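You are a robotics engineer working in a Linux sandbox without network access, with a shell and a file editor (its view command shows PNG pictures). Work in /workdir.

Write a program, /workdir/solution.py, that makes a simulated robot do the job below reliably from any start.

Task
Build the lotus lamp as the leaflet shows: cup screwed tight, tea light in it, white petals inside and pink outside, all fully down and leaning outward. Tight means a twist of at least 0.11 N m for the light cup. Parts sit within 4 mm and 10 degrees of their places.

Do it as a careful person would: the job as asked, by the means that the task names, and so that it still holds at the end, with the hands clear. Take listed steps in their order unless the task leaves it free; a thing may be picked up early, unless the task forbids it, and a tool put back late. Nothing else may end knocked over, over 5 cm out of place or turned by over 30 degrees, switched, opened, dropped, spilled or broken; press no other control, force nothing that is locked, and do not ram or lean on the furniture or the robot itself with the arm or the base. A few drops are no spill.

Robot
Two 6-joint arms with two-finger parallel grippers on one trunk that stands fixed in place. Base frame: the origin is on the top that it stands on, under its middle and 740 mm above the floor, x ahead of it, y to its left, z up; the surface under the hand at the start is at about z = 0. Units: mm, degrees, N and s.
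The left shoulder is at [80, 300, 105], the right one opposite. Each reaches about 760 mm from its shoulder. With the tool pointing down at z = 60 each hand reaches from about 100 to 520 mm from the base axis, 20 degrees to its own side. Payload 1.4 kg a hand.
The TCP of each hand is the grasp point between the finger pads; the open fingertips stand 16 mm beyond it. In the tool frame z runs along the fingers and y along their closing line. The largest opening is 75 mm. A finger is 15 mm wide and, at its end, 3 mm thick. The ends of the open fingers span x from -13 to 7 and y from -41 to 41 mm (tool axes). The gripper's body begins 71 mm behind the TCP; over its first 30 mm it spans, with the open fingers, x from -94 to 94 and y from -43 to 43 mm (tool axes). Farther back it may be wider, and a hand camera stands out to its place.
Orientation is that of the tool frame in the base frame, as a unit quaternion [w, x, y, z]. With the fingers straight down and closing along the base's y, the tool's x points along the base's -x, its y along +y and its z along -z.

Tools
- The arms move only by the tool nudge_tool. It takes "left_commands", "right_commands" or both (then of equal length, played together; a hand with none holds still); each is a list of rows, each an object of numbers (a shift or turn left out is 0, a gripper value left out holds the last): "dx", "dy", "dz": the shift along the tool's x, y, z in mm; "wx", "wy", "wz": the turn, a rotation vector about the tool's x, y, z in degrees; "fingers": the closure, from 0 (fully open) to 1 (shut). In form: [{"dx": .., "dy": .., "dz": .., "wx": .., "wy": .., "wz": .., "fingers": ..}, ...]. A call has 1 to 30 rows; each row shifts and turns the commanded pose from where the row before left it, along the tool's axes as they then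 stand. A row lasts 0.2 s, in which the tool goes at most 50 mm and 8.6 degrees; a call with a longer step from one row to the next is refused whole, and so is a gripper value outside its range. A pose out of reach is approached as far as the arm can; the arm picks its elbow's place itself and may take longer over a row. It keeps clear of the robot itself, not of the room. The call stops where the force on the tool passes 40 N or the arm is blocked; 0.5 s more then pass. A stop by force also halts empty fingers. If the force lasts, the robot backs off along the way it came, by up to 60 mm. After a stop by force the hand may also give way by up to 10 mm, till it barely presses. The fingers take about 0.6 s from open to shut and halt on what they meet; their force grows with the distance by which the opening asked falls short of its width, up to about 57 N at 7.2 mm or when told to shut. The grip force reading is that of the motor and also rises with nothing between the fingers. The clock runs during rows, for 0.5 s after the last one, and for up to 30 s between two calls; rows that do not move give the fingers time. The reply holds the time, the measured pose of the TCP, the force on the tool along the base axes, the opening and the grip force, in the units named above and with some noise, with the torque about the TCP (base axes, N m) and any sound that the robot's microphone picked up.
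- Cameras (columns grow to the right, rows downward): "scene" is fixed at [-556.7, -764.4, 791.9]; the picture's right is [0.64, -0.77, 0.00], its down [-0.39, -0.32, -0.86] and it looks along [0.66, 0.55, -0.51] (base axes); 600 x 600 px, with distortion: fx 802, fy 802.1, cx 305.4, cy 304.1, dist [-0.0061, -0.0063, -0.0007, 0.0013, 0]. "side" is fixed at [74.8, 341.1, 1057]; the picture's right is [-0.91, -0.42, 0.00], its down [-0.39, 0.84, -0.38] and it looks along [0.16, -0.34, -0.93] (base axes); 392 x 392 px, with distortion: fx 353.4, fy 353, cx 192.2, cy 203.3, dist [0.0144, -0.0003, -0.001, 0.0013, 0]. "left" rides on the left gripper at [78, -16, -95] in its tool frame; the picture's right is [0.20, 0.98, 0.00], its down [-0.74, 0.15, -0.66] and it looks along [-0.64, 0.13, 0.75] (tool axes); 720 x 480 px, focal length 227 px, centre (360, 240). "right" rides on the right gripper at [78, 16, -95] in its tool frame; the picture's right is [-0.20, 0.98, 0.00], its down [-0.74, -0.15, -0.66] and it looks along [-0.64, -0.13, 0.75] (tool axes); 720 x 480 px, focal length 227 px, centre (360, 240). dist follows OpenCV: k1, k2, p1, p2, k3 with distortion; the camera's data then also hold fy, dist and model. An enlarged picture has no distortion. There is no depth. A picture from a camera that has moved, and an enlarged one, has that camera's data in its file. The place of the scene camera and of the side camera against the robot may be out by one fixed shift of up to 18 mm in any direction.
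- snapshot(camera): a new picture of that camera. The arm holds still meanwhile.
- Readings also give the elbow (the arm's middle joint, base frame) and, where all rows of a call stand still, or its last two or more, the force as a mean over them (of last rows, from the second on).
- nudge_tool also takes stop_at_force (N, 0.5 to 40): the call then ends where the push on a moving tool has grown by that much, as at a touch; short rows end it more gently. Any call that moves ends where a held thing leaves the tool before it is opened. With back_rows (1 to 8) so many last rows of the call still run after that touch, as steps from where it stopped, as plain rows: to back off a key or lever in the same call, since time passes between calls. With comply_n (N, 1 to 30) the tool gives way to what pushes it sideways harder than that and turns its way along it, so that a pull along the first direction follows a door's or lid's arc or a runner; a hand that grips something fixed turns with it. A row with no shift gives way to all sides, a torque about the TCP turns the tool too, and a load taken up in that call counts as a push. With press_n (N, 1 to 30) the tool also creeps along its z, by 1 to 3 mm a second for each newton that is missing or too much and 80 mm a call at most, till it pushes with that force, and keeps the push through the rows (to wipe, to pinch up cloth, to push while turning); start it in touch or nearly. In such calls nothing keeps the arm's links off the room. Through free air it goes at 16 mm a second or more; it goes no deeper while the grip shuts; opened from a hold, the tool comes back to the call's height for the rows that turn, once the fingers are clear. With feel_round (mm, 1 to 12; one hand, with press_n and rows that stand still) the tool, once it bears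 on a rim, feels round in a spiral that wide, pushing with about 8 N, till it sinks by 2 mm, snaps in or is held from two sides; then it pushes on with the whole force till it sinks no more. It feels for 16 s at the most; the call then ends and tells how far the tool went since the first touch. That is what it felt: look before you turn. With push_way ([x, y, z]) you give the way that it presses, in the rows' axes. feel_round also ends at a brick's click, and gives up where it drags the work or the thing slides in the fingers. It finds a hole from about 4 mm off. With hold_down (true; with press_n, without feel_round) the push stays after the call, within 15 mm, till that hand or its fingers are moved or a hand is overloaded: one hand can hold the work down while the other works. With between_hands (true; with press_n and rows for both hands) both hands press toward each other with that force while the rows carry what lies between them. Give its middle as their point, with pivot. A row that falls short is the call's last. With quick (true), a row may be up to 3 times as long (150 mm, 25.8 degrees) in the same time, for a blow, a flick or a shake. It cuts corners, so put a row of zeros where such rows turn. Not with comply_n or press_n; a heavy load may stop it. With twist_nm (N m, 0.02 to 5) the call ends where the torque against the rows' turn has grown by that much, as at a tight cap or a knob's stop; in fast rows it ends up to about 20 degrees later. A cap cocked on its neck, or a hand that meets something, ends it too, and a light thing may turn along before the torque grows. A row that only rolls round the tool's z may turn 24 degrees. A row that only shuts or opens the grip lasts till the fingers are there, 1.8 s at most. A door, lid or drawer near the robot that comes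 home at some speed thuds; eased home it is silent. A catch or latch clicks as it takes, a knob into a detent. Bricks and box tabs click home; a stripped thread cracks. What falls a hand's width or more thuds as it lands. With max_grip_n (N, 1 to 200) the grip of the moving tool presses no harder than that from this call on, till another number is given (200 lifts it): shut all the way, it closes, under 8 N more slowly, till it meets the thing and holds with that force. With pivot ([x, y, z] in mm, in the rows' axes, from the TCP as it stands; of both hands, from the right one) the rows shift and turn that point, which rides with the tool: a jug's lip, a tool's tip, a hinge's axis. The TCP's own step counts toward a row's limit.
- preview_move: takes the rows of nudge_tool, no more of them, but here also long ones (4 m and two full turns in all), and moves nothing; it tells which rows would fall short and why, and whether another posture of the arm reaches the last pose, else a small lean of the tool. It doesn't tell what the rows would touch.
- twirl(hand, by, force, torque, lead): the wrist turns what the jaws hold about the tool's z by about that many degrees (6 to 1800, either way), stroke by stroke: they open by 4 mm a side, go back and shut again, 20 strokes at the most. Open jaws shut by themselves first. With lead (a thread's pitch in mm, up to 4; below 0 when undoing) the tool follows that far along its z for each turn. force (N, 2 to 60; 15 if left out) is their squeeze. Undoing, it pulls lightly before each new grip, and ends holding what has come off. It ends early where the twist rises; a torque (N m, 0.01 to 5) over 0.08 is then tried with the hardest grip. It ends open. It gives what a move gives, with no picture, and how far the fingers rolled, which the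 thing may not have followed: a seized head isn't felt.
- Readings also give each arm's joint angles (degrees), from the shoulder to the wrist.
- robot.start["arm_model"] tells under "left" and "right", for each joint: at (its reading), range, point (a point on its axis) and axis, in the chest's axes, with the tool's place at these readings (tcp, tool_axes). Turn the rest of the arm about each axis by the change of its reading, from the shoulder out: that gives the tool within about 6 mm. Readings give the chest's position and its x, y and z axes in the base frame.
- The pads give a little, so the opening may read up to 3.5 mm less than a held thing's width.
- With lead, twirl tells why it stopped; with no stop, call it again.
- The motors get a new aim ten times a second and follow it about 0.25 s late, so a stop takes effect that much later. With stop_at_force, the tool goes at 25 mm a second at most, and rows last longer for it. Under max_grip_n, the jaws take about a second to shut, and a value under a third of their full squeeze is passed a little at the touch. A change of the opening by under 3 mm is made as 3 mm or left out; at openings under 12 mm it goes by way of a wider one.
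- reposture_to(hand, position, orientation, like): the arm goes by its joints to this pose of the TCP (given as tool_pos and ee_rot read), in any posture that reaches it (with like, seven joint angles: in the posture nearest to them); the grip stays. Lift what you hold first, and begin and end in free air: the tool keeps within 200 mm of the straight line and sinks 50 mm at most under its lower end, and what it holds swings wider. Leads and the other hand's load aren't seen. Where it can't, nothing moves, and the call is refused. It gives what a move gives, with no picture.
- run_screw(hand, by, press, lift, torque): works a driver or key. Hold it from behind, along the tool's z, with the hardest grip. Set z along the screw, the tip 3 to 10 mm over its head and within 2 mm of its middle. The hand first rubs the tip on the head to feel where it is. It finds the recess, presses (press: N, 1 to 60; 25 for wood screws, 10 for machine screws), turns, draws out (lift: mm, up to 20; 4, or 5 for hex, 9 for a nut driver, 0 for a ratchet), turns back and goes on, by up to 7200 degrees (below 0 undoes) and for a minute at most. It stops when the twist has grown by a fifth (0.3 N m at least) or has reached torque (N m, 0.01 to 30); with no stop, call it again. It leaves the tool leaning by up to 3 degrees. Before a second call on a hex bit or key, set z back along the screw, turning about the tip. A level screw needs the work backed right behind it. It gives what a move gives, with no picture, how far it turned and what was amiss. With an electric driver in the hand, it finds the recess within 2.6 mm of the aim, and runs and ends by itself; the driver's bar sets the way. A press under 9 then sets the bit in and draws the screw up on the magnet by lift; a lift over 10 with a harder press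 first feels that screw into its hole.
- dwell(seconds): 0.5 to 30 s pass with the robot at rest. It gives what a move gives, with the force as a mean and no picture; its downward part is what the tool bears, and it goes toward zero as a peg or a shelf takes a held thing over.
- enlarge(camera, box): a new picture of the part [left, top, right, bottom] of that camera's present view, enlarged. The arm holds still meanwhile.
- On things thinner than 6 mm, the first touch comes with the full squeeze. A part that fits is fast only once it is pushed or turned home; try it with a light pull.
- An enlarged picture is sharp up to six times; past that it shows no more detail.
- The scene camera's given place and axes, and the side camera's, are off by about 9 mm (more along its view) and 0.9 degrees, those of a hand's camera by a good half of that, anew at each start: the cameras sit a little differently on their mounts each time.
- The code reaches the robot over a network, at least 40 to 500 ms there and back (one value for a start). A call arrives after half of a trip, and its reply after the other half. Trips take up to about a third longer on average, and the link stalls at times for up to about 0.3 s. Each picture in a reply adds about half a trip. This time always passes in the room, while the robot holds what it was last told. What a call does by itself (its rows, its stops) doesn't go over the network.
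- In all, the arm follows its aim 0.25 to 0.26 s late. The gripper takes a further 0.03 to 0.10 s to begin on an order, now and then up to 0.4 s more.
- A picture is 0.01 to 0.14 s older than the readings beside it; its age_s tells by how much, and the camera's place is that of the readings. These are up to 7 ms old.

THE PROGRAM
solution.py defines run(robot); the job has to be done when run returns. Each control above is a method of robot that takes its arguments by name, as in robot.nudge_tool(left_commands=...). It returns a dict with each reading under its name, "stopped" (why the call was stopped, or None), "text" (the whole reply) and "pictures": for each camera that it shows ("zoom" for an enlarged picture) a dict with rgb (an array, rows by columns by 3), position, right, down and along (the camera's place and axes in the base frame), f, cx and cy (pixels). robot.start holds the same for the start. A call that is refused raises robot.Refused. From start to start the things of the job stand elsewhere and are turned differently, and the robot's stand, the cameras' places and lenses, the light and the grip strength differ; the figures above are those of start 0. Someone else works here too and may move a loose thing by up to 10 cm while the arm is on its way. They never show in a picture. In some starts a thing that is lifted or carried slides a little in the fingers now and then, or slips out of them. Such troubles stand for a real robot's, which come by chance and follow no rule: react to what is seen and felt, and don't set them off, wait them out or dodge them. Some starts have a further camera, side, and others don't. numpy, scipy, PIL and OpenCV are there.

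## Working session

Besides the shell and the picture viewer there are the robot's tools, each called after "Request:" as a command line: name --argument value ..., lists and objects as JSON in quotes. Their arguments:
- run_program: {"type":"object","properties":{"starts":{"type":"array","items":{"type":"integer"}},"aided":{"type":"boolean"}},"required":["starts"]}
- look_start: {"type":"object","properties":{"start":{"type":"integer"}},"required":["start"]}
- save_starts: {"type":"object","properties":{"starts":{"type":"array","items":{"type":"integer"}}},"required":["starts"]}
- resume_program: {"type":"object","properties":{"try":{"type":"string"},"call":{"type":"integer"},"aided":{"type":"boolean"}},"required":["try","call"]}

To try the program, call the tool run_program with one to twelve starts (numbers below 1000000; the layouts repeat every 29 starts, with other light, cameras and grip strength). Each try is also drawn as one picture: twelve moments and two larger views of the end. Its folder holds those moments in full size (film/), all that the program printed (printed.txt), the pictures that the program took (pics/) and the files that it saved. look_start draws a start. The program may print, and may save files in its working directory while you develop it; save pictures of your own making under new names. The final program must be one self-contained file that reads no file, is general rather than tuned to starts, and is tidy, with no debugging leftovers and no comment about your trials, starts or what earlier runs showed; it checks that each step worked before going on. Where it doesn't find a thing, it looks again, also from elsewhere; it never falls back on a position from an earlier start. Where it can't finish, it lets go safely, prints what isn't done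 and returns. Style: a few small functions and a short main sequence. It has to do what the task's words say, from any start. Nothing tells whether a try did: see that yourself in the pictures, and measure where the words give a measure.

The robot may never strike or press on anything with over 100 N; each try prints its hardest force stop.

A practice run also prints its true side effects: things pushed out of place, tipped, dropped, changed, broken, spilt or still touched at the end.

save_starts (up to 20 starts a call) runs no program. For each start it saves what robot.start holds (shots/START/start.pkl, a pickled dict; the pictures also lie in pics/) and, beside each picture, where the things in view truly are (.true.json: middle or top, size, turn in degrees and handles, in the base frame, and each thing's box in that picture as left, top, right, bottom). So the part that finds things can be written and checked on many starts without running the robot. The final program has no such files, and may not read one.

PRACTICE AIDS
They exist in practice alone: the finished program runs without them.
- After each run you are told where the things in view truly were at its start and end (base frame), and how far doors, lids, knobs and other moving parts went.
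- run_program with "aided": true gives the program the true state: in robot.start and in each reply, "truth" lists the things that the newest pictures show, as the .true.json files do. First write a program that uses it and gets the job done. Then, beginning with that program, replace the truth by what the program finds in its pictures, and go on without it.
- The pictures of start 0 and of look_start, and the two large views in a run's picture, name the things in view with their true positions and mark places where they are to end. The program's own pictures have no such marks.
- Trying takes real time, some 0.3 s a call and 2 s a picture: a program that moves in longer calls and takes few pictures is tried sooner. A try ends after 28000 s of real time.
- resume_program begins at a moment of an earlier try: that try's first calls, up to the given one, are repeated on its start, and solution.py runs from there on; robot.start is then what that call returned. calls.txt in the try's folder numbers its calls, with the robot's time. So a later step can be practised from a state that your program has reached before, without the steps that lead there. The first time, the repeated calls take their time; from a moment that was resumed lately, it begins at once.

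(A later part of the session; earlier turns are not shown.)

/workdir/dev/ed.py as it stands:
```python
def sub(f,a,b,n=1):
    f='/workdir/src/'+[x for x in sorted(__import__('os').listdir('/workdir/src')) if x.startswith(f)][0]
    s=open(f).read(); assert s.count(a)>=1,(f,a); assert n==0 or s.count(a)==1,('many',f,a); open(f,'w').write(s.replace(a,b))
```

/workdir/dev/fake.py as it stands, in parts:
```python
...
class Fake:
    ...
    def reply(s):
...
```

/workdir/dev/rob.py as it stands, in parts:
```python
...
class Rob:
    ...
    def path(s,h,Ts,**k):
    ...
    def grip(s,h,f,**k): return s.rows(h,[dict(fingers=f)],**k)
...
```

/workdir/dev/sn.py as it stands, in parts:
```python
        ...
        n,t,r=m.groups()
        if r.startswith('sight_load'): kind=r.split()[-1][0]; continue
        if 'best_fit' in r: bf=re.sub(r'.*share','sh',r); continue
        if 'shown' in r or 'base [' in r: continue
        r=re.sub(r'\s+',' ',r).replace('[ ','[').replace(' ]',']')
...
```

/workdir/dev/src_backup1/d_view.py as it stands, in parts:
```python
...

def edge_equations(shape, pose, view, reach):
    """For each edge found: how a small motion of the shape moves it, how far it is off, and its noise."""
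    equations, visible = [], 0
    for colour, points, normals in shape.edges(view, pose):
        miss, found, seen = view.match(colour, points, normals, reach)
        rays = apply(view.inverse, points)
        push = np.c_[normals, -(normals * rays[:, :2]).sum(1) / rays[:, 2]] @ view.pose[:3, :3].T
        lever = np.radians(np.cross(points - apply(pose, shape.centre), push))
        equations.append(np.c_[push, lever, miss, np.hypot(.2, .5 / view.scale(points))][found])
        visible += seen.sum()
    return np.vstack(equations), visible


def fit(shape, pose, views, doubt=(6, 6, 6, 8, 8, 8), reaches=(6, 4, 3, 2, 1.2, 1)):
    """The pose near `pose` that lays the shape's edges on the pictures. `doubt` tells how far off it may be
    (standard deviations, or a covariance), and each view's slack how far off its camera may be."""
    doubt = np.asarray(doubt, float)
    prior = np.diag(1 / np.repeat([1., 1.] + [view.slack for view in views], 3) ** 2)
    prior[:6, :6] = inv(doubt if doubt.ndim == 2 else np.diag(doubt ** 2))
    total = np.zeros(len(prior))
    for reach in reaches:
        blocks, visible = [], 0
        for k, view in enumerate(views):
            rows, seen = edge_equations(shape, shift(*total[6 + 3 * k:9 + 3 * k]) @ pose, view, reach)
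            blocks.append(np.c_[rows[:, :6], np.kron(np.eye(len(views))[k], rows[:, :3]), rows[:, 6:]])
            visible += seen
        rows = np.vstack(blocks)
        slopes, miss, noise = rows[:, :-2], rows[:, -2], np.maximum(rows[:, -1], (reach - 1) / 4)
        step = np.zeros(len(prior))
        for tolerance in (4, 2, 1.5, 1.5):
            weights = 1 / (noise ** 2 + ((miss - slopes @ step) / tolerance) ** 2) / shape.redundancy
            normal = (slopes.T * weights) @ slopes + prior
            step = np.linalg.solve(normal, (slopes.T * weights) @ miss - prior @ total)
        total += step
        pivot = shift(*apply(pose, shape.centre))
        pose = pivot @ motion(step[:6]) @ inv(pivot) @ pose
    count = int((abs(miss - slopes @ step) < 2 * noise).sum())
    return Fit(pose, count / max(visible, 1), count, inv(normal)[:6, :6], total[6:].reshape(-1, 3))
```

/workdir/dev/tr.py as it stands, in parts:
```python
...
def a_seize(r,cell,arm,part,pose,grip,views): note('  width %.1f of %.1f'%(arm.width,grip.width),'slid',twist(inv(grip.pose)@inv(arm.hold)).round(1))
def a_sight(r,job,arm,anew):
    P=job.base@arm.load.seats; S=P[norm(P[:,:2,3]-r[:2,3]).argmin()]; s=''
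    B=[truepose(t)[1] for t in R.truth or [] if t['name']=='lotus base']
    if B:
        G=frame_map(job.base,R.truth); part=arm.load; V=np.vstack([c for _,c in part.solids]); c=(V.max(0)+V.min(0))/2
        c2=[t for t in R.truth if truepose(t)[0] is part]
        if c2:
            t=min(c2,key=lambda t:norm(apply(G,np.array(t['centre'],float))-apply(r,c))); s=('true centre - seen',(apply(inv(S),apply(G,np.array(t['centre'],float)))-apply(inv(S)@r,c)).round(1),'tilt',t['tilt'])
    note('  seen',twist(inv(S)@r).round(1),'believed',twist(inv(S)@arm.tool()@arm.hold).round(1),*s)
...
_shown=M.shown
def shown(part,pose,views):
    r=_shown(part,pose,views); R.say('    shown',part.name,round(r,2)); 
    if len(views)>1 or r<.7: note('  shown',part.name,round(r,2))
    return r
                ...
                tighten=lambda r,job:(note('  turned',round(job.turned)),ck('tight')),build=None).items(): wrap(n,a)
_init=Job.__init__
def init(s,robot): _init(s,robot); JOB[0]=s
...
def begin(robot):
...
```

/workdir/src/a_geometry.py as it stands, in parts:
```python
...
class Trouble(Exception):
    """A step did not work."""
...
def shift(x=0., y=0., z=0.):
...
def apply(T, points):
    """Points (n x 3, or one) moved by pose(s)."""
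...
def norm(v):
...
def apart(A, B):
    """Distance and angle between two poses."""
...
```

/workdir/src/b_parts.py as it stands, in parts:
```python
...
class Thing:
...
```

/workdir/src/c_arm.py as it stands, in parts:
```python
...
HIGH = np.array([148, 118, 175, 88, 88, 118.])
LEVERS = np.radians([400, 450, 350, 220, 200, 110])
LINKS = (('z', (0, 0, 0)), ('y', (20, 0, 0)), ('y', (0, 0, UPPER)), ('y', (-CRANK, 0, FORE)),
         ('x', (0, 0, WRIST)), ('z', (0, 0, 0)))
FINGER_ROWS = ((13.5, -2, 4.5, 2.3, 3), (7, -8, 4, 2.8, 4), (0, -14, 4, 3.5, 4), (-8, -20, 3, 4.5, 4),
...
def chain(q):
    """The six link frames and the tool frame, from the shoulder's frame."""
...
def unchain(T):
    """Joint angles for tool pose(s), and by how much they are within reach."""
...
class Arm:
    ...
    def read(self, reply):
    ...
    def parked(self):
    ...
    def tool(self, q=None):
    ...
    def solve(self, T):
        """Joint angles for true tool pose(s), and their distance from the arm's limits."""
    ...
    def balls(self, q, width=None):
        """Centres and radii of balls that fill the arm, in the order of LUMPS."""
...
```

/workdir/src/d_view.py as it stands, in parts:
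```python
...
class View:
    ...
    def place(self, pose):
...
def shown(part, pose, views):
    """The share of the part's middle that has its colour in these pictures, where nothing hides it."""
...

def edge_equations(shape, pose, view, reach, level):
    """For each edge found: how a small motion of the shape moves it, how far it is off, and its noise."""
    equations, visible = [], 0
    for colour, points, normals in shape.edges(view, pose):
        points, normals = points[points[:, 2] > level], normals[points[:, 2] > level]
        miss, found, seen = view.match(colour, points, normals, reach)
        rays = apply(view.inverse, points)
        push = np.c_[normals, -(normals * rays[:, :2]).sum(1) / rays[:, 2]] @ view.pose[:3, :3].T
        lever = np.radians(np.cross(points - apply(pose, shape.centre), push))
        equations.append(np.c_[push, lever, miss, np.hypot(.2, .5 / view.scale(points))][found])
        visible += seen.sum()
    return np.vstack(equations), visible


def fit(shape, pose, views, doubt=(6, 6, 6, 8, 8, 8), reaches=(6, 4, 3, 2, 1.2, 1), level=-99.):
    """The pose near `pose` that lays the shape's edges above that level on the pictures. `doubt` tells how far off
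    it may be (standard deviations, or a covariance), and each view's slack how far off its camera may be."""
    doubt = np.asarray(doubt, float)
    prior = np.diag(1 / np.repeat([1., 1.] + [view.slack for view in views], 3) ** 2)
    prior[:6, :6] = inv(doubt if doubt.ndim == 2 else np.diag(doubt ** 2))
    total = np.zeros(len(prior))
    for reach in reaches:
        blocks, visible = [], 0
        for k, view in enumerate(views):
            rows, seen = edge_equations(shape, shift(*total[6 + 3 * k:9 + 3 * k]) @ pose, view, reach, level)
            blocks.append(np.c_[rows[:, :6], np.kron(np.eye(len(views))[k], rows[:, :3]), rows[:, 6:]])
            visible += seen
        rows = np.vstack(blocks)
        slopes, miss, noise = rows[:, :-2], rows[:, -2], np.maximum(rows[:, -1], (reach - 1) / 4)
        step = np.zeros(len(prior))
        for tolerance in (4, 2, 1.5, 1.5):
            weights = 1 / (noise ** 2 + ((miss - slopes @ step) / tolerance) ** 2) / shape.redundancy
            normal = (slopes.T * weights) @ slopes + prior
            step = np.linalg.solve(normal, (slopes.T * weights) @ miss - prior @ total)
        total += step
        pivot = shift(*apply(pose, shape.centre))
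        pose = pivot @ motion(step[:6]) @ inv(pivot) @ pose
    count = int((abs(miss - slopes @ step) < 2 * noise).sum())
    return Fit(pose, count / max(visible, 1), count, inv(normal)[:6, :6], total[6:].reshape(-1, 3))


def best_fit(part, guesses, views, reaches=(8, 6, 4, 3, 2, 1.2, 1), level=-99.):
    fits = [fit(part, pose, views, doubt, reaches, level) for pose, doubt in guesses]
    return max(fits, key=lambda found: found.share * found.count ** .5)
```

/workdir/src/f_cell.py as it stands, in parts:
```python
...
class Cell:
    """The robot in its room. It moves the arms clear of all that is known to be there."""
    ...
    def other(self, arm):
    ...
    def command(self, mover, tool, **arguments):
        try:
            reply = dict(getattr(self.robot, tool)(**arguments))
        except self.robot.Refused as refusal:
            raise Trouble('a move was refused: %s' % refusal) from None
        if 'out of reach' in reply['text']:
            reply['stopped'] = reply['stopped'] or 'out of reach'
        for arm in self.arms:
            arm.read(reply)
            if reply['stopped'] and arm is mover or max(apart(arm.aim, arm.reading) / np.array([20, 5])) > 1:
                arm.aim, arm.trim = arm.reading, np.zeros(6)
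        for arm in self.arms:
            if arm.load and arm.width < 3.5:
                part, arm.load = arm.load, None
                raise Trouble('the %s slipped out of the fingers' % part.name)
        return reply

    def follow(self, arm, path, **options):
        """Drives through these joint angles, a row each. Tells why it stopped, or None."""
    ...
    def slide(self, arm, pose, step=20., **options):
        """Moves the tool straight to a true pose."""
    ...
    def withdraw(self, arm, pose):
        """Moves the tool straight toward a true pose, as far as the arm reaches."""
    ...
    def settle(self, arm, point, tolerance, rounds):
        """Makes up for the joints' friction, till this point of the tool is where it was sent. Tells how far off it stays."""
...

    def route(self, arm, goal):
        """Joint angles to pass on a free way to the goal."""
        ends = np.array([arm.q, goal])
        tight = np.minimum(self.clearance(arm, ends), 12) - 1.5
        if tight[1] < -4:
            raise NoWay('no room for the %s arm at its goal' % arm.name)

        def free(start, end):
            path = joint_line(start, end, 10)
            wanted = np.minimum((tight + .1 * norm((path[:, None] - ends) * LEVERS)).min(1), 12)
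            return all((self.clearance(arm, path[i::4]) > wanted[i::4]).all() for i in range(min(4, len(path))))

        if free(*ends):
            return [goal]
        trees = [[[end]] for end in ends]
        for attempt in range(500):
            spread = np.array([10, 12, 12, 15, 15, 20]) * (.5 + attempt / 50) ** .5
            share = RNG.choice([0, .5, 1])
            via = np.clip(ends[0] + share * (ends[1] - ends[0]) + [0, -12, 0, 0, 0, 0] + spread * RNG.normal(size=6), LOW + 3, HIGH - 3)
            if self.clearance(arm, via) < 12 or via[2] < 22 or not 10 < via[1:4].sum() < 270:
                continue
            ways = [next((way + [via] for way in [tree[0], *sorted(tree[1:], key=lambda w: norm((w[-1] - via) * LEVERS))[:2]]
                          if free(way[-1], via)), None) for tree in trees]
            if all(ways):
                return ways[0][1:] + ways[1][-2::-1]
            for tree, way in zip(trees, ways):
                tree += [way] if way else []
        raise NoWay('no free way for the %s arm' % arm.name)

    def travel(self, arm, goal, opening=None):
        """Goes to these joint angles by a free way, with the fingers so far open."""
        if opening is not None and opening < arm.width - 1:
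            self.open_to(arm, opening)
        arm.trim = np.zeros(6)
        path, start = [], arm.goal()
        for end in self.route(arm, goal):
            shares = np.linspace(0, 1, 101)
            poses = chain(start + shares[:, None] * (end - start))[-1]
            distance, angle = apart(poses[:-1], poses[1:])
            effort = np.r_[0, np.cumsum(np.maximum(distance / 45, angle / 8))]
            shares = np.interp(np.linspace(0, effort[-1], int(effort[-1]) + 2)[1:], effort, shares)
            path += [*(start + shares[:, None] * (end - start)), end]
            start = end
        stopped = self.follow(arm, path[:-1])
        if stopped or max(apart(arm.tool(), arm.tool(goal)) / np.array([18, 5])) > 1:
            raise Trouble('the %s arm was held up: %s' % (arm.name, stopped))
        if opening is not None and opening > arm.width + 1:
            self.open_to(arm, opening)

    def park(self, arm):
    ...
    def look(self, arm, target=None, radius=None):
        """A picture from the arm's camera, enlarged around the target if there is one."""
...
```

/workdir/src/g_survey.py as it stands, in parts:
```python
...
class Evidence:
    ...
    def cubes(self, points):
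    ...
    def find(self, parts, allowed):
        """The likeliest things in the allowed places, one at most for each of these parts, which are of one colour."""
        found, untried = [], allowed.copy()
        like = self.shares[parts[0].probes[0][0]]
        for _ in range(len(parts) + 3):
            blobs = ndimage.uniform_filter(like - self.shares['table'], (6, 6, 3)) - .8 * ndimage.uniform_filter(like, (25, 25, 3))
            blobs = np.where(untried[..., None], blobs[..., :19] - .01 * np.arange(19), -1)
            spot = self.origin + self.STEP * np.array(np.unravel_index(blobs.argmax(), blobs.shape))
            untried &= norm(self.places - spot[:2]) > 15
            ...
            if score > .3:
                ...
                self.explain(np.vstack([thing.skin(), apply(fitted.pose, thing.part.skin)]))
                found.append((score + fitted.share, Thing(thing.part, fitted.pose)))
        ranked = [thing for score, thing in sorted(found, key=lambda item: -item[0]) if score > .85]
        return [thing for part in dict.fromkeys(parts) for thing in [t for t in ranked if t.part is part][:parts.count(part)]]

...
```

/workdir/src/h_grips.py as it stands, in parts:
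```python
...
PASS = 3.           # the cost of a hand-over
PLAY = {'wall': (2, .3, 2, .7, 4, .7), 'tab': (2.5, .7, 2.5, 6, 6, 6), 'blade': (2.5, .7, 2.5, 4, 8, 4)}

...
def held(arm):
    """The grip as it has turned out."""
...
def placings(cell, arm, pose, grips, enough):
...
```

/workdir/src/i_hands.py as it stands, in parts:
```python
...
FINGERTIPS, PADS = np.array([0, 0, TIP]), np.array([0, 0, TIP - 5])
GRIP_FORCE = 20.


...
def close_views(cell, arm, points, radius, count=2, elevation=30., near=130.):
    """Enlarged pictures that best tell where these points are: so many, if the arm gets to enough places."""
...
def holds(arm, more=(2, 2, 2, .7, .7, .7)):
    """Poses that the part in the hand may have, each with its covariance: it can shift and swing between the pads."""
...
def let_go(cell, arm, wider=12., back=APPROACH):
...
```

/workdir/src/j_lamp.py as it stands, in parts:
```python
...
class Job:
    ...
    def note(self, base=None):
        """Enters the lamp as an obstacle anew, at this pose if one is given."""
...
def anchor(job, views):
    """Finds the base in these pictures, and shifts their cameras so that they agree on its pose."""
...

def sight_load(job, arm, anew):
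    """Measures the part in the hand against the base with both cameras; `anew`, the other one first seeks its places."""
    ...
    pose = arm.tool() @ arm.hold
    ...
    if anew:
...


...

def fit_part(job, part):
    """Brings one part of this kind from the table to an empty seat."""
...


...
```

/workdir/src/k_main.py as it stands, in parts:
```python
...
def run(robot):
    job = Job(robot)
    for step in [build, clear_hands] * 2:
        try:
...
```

```bash
cd /workdir; grep -h "STOP" runs/043*/log.txt | sed 's/.*STOP//' | sed 's/[0-9.]\+/N/g' | sort | uniq -c | sort -rn | head -20; grep -h "^    |" runs/043*/log.txt | sed 's/[-0-9.]\+/N/g' | cut -c1-260 | sort | uniq -c | sort -rn | head -30; grep -n "trim\|settle" src/*.py dev/tr.py dev/hooks.py dev/aid.py dev/fake.py dev/t17.py
```

```text
     27  stopped in row N (left hand): the torque grew by the amount asked; the commanded pose is now the measured one
      9  stopped in row N (right hand): the torque grew by the amount asked; the commanded pose is now the measured one
      2  stopped in row N (right hand): the held thing left the tool; the commanded pose is now the measured one
      1  stopped in row N (left hand): the held thing left the tool; the commanded pose is now the measured one
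     27     | stopped in row N (left hand): the torque grew by the amount asked; the commanded pose is now the measured one
      9     | stopped in row N (right hand): the torque grew by the amount asked; the commanded pose is now the measured one
      2     | stopped in row N (right hand): the held thing left the tool; the commanded pose is now the measured one
      2     | heard: thud
      1     | stopped in row N (left hand): the held thing left the tool; the commanded pose is now the measured one
src/c_arm.py:94:        self.aim, self.trim = self.reading, np.zeros(6)
src/c_arm.py:105:        return unchain(inv(self.shoulder) @ self.aim)[0] - self.trim
src/f_cell.py:95:                arm.aim, arm.trim = arm.reading, np.zeros(6)
src/f_cell.py:104:        for poses in np.array_split(arm.shoulder @ chain(np.array(path) + arm.trim)[-1], (len(path) + 29) // 30):
src/f_cell.py:137:    def settle(self, arm, point, tolerance, rounds):
src/f_cell.py:144:            arm.trim = np.clip(arm.trim + .8 * (goal - arm.q), -1.5, 1.5)
src/f_cell.py:180:        arm.trim = np.zeros(6)
src/i_hands.py:81:    cell.settle(arm, FINGERTIPS, 1.3, 2)
src/j_lamp.py:190:        cell.settle(arm, arm.hold[:3, 3], .6, 3)
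```

```bash
cd /workdir; grep -h '!!!!' runs/043*/notes.txt | cut -c1-220; for s in 100 101 102 103 104 105 106 107 108 109 110 111; do echo $s $(grep -c . runs/043_start$s/notes.txt) $(grep -A1 -B1 "left the tool" runs/043_start$s/log.txt | cut -c1-250 | head -4); done
```

```text
#583 t983 !!!! sight_load the white petal slipped out of the fingers ['sight_load:160', 'close_views:27', 'travel:190', 'follow:29', 'follow:107', 'rows:113', 'command:99']
#462 t813 !!!! fit_part the white petal cannot be seated as it is held ['fit_part:217']
#451 t686 !!!! fit_part the white petal cannot be seated as it is held ['fit_part:217']
#706 t1070 !!!! fit_part the white petal cannot be seated as it is held ['fit_part:217']
#89 t175 !!!! seat the left arm was held up: stopped in row 5 (left hand): the held thing left the tool; the commanded pose is now the measured one ['seat:182', 'travel:192']
#90 t177 !!!! lay_down the cup slipped out of the fingers ['lay_down:130', 'travel:190', 'follow:29', 'follow:107', 'rows:113', 'command:99']
#537 t849 !!!! fit_part the white petal cannot be seated as it is held ['fit_part:217']
#215 t453 !!!! fit_part the tea light cannot be seated as it is held ['fit_part:217']
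#619 t1075 !!!! fit_part the white petal cannot be seated as it is held ['fit_part:217']
#236 t470 !!!! hand_over the white petal slipped out of the fingers ['hand_over:100', 'travel:190', 'follow:29', 'follow:107', 'rows:113', 'command:99']
#494 t838 !!!! fit_part the white petal cannot be seated as it is held ['fit_part:217']
#357 t669 !!!! fit_part the tea light cannot be seated as it is held ['fit_part:217']
#169 t351 !!!! remeasure the tea light is not where it was ['remeasure:80', 'measure:55']
#507 t802 !!!! fit_part the white petal cannot be seated as it is held ['fit_part:217']
#309 t536 !!!! fit_part the tea light cannot be seated as it is held ['fit_part:217']
#613 t1031 !!!! fit_part the white petal cannot be seated as it is held ['fit_part:217']
#202 t439 !!!! seize the fingers missed the white petal ['seize:85']
#492 t873 !!!! fit_part the white petal cannot be seated as it is held ['fit_part:217']
#80 t149 !!!! remeasure the cup is not where it was ['remeasure:80', 'measure:55']
#257 t501 !!!! fit_part the tea light cannot be seated as it is held ['fit_part:217']
100 242 == seen [-0.4 -3.5 14.6 -2.8 -1.7 2.1] believed [-0.4 2.2 17.2 0.8 0. 0.2] true centre - seen [-0.1 2.6 2.2] tilt 3 #581 t=975.7 nudge_tool right n=4 [454.4, 122.2, 136.8] F [-0.2, -0.8, -0.7] M [-0.02, -0.02, -0.01] w 13.7 0.0 STOP stopped in row 4 (right hand): the held thing left the tool; the commanded pose is now the measured one | stopped in row 4 (right hand): the held thing left the tool; the commanded pose is now the measured one lag [1.24 0.82 2.63] [ 0.53 -0.16 0.03] q [ 44. 32. 74. 22. -18. -36.]
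101 228
102 261
103 228
104 182 == seat left 0 #89 t=175.2 nudge_tool left n=13 [204.1, 117.0, 100.1] F [-0.5, -0.7, 0.7] M [0.06, -0.03, -0.02] w 23.8 0.0 STOP stopped in row 5 (left hand): the held thing left the tool; the commanded pose is now the measured one | stopped in row 5 (left hand): the held thing left the tool; the commanded pose is now the measured one lag [-215.41 6.19 -31.35] [ 1.94 2.92 64.27] q [-54. 0. 110. 69. 3. 22.]
105 212
106 163 == width 17.2 of 18.0 slid [ 0.8 0. 0.3 -0. 0. -0. ] #235 t=466.2 nudge_tool right n=3 [195.7, -328.7, 54.6] F [-0.4, 0.6, 0.7] M [0.02, 0.02, 0.02] w 3.6 0.1 STOP stopped in row 3 (right hand): the held thing left the tool; the commanded pose is now the measured one | stopped in row 3 (right hand): the held thing left the tool; the commanded pose is now the measured one lag [-0.97 0.19 -1.2 ] [ 0.04 -0.04 -0.13] q [-19. -22. 138. 62. 2. 30.]
107 227
108 172
109 214
110 166
111 57
```

```bash
cd /workdir; cp -r src dev/src_backup3; cat > dev/e1.py <<'E'
from ed import sub
sub('c_',"        self.aim, self.trim = self.reading, np.zeros(6)\n","        self.aim = self.reading\n")
sub('c_',"        return unchain(inv(self.shoulder) @ self.aim)[0] - self.trim","        return unchain(inv(self.shoulder) @ self.aim)[0]")
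sub('c_',"LEVERS = np.radians([400, 450, 350, 220, 200, 110])\n","LEVERS = np.radians([400, 450, 350, 220, 200, 110])\nSTICKING = np.array([.4, .6, .8, .9, .9, .9])   # a joint that is sent back by less than this may not follow\n")
sub('f_',"                arm.aim, arm.trim = arm.reading, np.zeros(6)\n","                arm.aim = arm.reading\n")
sub('f_',"            if arm.load and arm.width < 3.5:\n","            if arm.load and (arm.width < 3.5 or arm is mover and 'left the tool' in reply['text']):\n")
sub('f_',"chain(np.array(path) + arm.trim)[-1]","chain(np.array(path))[-1]")
sub('f_',"        arm.trim = np.zeros(6)\n        path, start","        path, start")
s=open('/workdir/src/f_cell.py').read()
a=s.index("    def settle("); b=s.index("    def route(")
s=s[:a]+'''    def settle(self, arm, pose, point):
        """Makes up for the joints' friction, which keeps this point of the tool from its place at that pose."""
        for _ in range(2):
            miss = apply(pose, point) - apply(arm.tool(), point)
            if 1.2 < norm(miss) < 6:
                self.slide(arm, shift(*miss) @ arm.tool(arm.goal()))

    def come_down(self, arm, pose, point, rounds):
        """Brings this point of the tool down to its place at that pose, and tells the aim that does so.
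        Friction holds each joint back against its last motion, so the same way is gone again with that lag made up for."""
        goal, above = arm.solve(shift(z=[0, 9]) @ pose)[0]
        run_up = np.copysign(np.maximum(abs(above - goal), STICKING), above - goal) * np.array([1, 1, .6, .3, 0])[:, None]
        aim = pose
        self.slide(arm, shift(z=9) @ pose, 6) if apart(arm.tool(), shift(z=9) @ pose)[0] > 16 else None
        for _ in range(rounds):
            self.follow(arm, arm.solve(aim)[0] + run_up)
            miss = apply(pose, point) - apply(arm.tool(), point)
            aim = shift(*np.clip(miss, -5, 5)) @ aim
            if norm(miss[:2]) < .45:
                break
        return shift(0, 0, miss[2]) @ arm.tool(arm.goal())

'''+s[b:]
s=s.replace("        self.slide(arm, shift(z=9) @ pose, 6) if apart(arm.tool(), shift(z=9) @ pose)[0] > 16 else None\n","")
open('/workdir/src/f_cell.py','w').write(s)
sub('i_',"cell.settle(arm, FINGERTIPS, 1.3, 2)","cell.settle(arm, pose @ grip.pose, FINGERTIPS)")
sub('i_',"GRIP_FORCE = 20.\n","GRIP_FORCE = 20.\n")
sub('h_',"'wall': (2, .3, 2, .7, 4, .7)","'wall': (2, .3, 2, .7, 1.5, .7)")
sub('d_','''def best_fit(part, guesses, views, reaches=(8, 6, 4, 3, 2, 1.2, 1), level=-99.):
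    fits = [fit(part, pose, views, doubt, reaches, level) for pose, doubt in guesses]
    return max(fits, key=lambda found: found.share * found.count ** .5)
''','''def best_fit(part, guesses, views, reaches=(8, 6, 4, 3, 2, 1.2, 1), favour=1.):
    """The best of the fits from these guesses; the first is favoured by a factor."""
    fits = [fit(part, pose, views, doubt, reaches) for pose, doubt in guesses]
    return max(fits, key=lambda found: found.share * found.count ** .5 * (favour if found is fits[0] else 1))
''')
sub('d_',"def edge_equations(shape, pose, view, reach, level):","def edge_equations(shape, pose, view, reach):")
sub('d_',"        points, normals = points[points[:, 2] > level], normals[points[:, 2] > level]\n","")
sub('d_',"reaches=(6, 4, 3, 2, 1.2, 1), level=-99.):","reaches=(6, 4, 3, 2, 1.2, 1)):")
sub('d_',"lays the shape's edges above that level on the pictures. `doubt` tells how far off\n    it may be","lays the shape's edges on the pictures. `doubt` tells how far off it may be\n   ")
sub('d_',"@ pose, view, reach, level)","@ pose, view, reach)")
sub('g_su',"                found.append((score + fitted.share, Thing(thing.part, fitted.pose)))\n","                if allowed[self.cubes(apply(fitted.pose, thing.part.centre))[:2]]:\n                    found.append((score + fitted.share, Thing(thing.part, fitted.pose)))\n")
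s=open('/workdir/src/j_lamp.py').read()
a=s.index("def sight_load("); b=s.index("def fit_part(")
s=s[:a]+'''def sight_load(job, arm):
    """Measures the part in the hand against the base, with both arms' cameras."""
    cell, part = job.cell, arm.load
    pose = arm.tool() @ arm.hold
    views = [cell.look(arm, (apply(pose, part.centre) + apply(job.base, BASE.centre)) / 2, 90)]
    views += close_views(cell, cell.other(arm), apply(pose, part.balls[part.balls[:, 2] < 30]), 90, 2, 22)
    anchor(job, views)
    found = best_fit(part, holds(arm), views, favour=1.2)
    if found.share < .2:
        raise Trouble('the %s is not seen in the hand' % part.name)
    return found.pose


def sink(cell, arm, place):
    """Lowers the part in the hand from just over the mouth to that pose. Tells False where it is held up on the way."""
    mouth = arm.load.mouth - arm.load.drop
    aim = cell.come_down(arm, shift(z=mouth + 3) @ place @ inv(arm.hold), arm.hold[:3, 3], 4)
    for height, extra in [(height, 0) for height in (mouth - 4.5, mouth - 10) if height > 3] + [(0, 2)]:
        cell.slide(arm, shift(z=height - extra - mouth - 3) @ aim, 2, stop_at_force=20)
        off = (arm.tool() @ arm.hold - place)[:3, 3]
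        if off[2] > height + 2.7 or norm(off[:2]) > 3:
            return False
    return True


def seat(job, arm, k, place):
    """Sets the part in the hand into its seat and lets go. Tells False, with the part still held, if that needs another plan."""
    cell, part = job.cell, arm.load
    hover = shift(z=part.mouth - part.drop + 9) @ place
    cell.park(cell.other(arm))
    cell.travel(arm, arm.solve(job.base @ shift(z=APPROACH) @ place @ inv(arm.hold))[0])
    for attempt in range(4):
        cell.slide(arm, shift(z=4) @ job.base @ hover @ inv(arm.hold), 6)
        cell.come_down(arm, job.base @ hover @ inv(arm.hold), PADS, 1)
        arm.hold = inv(arm.tool()) @ sight_load(job, arm)
        if not placings(cell, arm, job.base @ place, [held(arm)], -3):
            break
        if sink(cell, arm, job.base @ place @ shift(*RNG.normal(0, .3 * attempt, 2))):
            let_go(cell, arm, 7, 25)
            job.filled.add((part, k))
            job.note()
            views = [cell.look(each, apply(job.base @ place, part.centre), 70) for each in cell.arms if not each.parked()]
            if shown(part, job.base @ part.seats[k], views) < .5:
                raise Trouble('the %s has not stayed in its seat' % part.name)
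            return True
        cell.withdraw(arm, shift(z=(hover[2, 3] - (arm.tool() @ arm.hold)[2, 3])) @ arm.tool())
    cell.withdraw(arm, shift(z=APPROACH + place[2, 3] - hover[2, 3]) @ arm.tool(arm.goal()))
    return False


'''+s[b:]
open('/workdir/src/j_lamp.py','w').write(s)
sub('k_',"[build, clear_hands] * 2","[build, clear_hands] * 10")
E
cd dev; python3 e1.py; grep -n "level" ../src/*.py; sed -n '/^def fit(/,/^    doubt/p' ../src/d_view.py; grep -n "measure(" ../src/*.py
```

```text
../src/a_geometry.py:103:    """The pose set level on the table."""
../src/b_parts.py:46:    """Points on the edges of a level face, and their normals in the picture, toward the points beyond them."""
../src/j_lamp.py:58:def level_at(part, pose):
../src/j_lamp.py:70:    cell.floor = level_at(thing.part, thing.pose)
def fit(shape, pose, views, doubt=(6, 6, 6, 8, 8, 8), reaches=(6, 4, 3, 2, 1.2, 1)):
    """The pose near `pose` that lays the shape's edges on the pictures. `doubt` tells how far off it may be
    (standard deviations, or a covariance), and each view's slack how far off its camera may be."""
    doubt = np.asarray(doubt, float)
../src/i_hands.py:46:def measure(cell, arm, part, guesses):
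../src/i_hands.py:101:    pose, views = measure(cell, taker, part, holds(giver))
../src/j_lamp.py:77:def remeasure(job, arm, thing):
../src/j_lamp.py:80:    thing.pose, views = measure(job.cell, arm, thing.part, thing.part.guesses(thing.pose))
../src/j_lamp.py:109:        measured, views = (arm, thing), remeasure(job, arm, thing)
```

```bash
cd /workdir; cat > dev/e2.py <<'E'
s=open('/workdir/dev/tr.py').read()
s=s.replace("def a_sight(r,job,arm,anew):","def a_sight(r,job,arm):")
s=s.replace("_init=Job.__init__","""IN=[None]
_sink=M.sink
def sink(cell,arm,place):
    IN[0]=place; OUT.clear()
    try: r=_sink(cell,arm,place)
    finally: IN[0]=None
    note('  sink',r,' '.join(OUT)); return r
M.sink=sink; OUT=[]
_fo=Cell.follow
def fo(cell,arm,path,**k):
    r=_fo(cell,arm,path,**k)
    if IN[0] is not None and arm.load: OUT.append(('|' if k else '')+'(%.1f %.1f %.1f)'%tuple((inv(IN[0])@arm.tool()@arm.hold)[:3,3])+('F%.0f'%arm.force[2] if k else ''))
    return r
Cell.follow=fo
_init=Job.__init__""")
s=s.replace("if len(views)>1 or r<.7: note('  shown',part.name,round(r,2))","if len(views)>1 or r<.7: note('  shown',part.name,round(r,2),[round(float(_shown(part,pose,[v])),2) for v in views])")
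open('/workdir/dev/tr.py','w').write(s)
s=open('/workdir/dev/sn.py').read()
s=s.replace("kind=r.split()[-1][0]; continue","kind=''; continue").replace("if 'shown' in r or 'base [' in r: continue","if 'base [' in r: continue").replace("r[:150]","r[:190]")
open('/workdir/dev/sn.py','w').write(s)
E
python3 dev/e2.py; cat > solution.py <<'E'
import sys; sys.path.insert(0,'/workdir/dev'); import tr
def run(robot):
    tr.LIMIT[0]=1500
    try: tr.M.run(tr.begin(robot))
    except SystemExit: pass
E
cp solution.py dev/wrapper.py; cat dev/fake.py | head -60; cat dev/t17.py; python3 -c "
import sys; sys.path.insert(0,'dev'); import tr"; python3 -m pyflakes --version
```

```text
from load import *
class Fake:
    """kinematics only"""
    Refused=ValueError
    def __init__(s,n):
        s.start=pickle.load(open(f'/workdir/shots/{n}/start.pkl','rb')); s.T={}; s.w={}; s.t=0; s.n=0
        for h in('left','right'): s.T[h]=Arm(h,s.start).reading; s.w[h]=75.
    def reply(s):
        r=dict(stopped=None,time=s.t,text='')
        for h,T in s.T.items():
            r[h+'_tool_pos']=T[:3,3].copy(); r[h+'_ee_rot']=np.roll(Rotation.from_matrix(T[:3,:3]).as_quat(),1); r[h+'_width']=s.w[h]; r[h+'_contact_force']=[0,0,0]
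        return r
    def nudge_tool(s,**a):
        s.n+=1
        for h in s.T:
            rows=a.get(h+'_commands',()); assert len(rows)<=30
            for r in rows:
                x=np.array([r.get(k,0.) for k in('dx','dy','dz','wx','wy','wz')]); assert norm(x[:3])<=50 and norm(x[3:])<=8.6,x
                s.T[h]=s.T[h]@motion(x); s.t+=.2
                if 'fingers' in r: s.w[h]=75*(1-r['fingers'])
        s.t+=.5
        return s.reply()
    def say(s,*a): pass
    known={}
# offline: planner and routes on all layouts, vision stubbed
import sys; sys.path.insert(0,'/workdir/dev')
from aid import *
from fake import Fake
import load as M,collections,resource
def world(s):
    L=layout(s); I=np.eye(4)
    base=[truepose(t)[1] for t in L if t['name']=='lotus base'][0]
    things=[Thing(*truepose(t)) for t in L if t['name'] in('lotus petal','light cup','battery tea light')]
    foot=500 if s%29==10 else 545
    Y=base[1,3]+np.arange(-215,216,7.)
    rest=[boxpts(t,I) for t in L if t['name'] in('petal rack','tail feather','plaque jig','empty peacock plaque')]
    rest+=[np.c_[np.full(len(Y),foot+LEAN*z),Y,np.full(len(Y),z)] for z in range(0,280,7)]
    return base,things,np.vstack(rest)
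class V: slack=1; pose=np.eye(4)
Cell.look=lambda *a,**k:V()
Cell.follow=hooks_follow=sys.modules['hooks']._follow
M.best_fit=lambda part,g,views,*a:Fit(g[0][0],1,100,None,None)
M.fit=lambda part,pose,*a,**k:Fit(pose,1,100,None,None)
M.shown=lambda *a:1
M.anchor=lambda *a:None
M.plain_behind0=M.plain_behind
_shut=Cell.shut
W=[44]
def shut(cell,arm,f): arm.pinching=True; cell.rows(arm,[{'fingers':1-(W[0]-1)/75}])
Cell.shut=shut
LOG=[]
_cv=M.close_views
def cv(*a,**k):
    r=_cv(*a,**k)
    if len(r)<2: LOG.append('(v%d)'%len(r))
    return r
M.close_views=cv
_seize=M.seize
def seize(cell,arm,part,pose,grip,views):
    W[0]=grip.width; q=arm.solve(pose@grip.pose)[0]
    LOG.append(f"{arm.name[0].upper()}{grip.name[0]}"); return _seize(cell,arm,part,pose,grip,views)
M.seize=seize
_seat=M.seat
def seat(job,arm,k,place):
    c=M.placings(job.cell,arm,job.base@place,[held(arm)],-3); LOG.append(f'>{k}:{list(c.values())[0]:.0f}'); return _seat(job,arm,k,place)
M.seat=seat
for s in map(int,sys.argv[1:]):
    base,things,rest=world(s); R=Fake(s); job=Job(R); cell=job.cell; t0=time.time()
    for a in cell.arms: cell.park(a)
    job.note(base); cell.middle=base[1,3]; cell.floor,cell.wall=0.,750.; cell.put('rest',rest); job.loose=things
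    for t in things: cell.put(t,t.skin())
    out=[]
    try:
        for part in ORDER:
            while job.empty(part):
                LOG.clear(); M.fit_part(job,part); out.append(''.join(LOG))
            if part is CUP:
                a,st=longest_stroke(job); out.append(f'[{a.name[0]}{5*len(st)-5}]')
    except Trouble as e:
        import traceback
        out+=[''.join(LOG),'!! '+str(e),str([f.name for f in traceback.extract_tb(e.__traceback__)])]
        E=Endings(job,part); G=[g for g in grips_of(part) if g.name!='tab']
        for a in cell.arms: out.append(a.name+str({k:len(placings(cell,a,base@p,G,.5)) for k,p in E.seats}))
        out+=[str((apply(t.pose,part.centre).round().tolist(),collections.Counter(l[0].name[0]+l[1].name[0] for c,l in starts_at(job,t)))) for t in job.loose if t.part is part]
        pickle.dump((base,job.loose,job.filled,[a.__dict__ for a in cell.arms]),open(f'/workdir/dev/ck/fail{s}.pkl','wb'))
    print(s,base[:2,3],*out,f'cpu {time.time()-t0:.0f} sim {R.t:.0f} calls {R.n} rss {resource.getrusage(0).ru_maxrss//1024}',flush=True)
python3.13: No module named pyflakes
```

```bash
cd /workdir; sed -i 's/M.best_fit=lambda part,g,views,\*a:/M.best_fit=lambda part,g,views,*a,**k:/' dev/t17.py; time python3 dev/t17.py 3 2>&1 | tail
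```

```text
3 [ 394. -111.] Rw>0:3 [r195] Rw>0:4 Rb>2:2 RtLb>4:2 RtLb>3:3 RtLb>1:4 Rb>0:5 LtRb>1:3 RtLb>2:2 LtRb>4:2 LtRb>0:2 LbRtLb>3:2 cpu 35 sim 660 calls 336 rss 228
real	0m35.887s
user	0m35.253s
sys	0m0.462s
```

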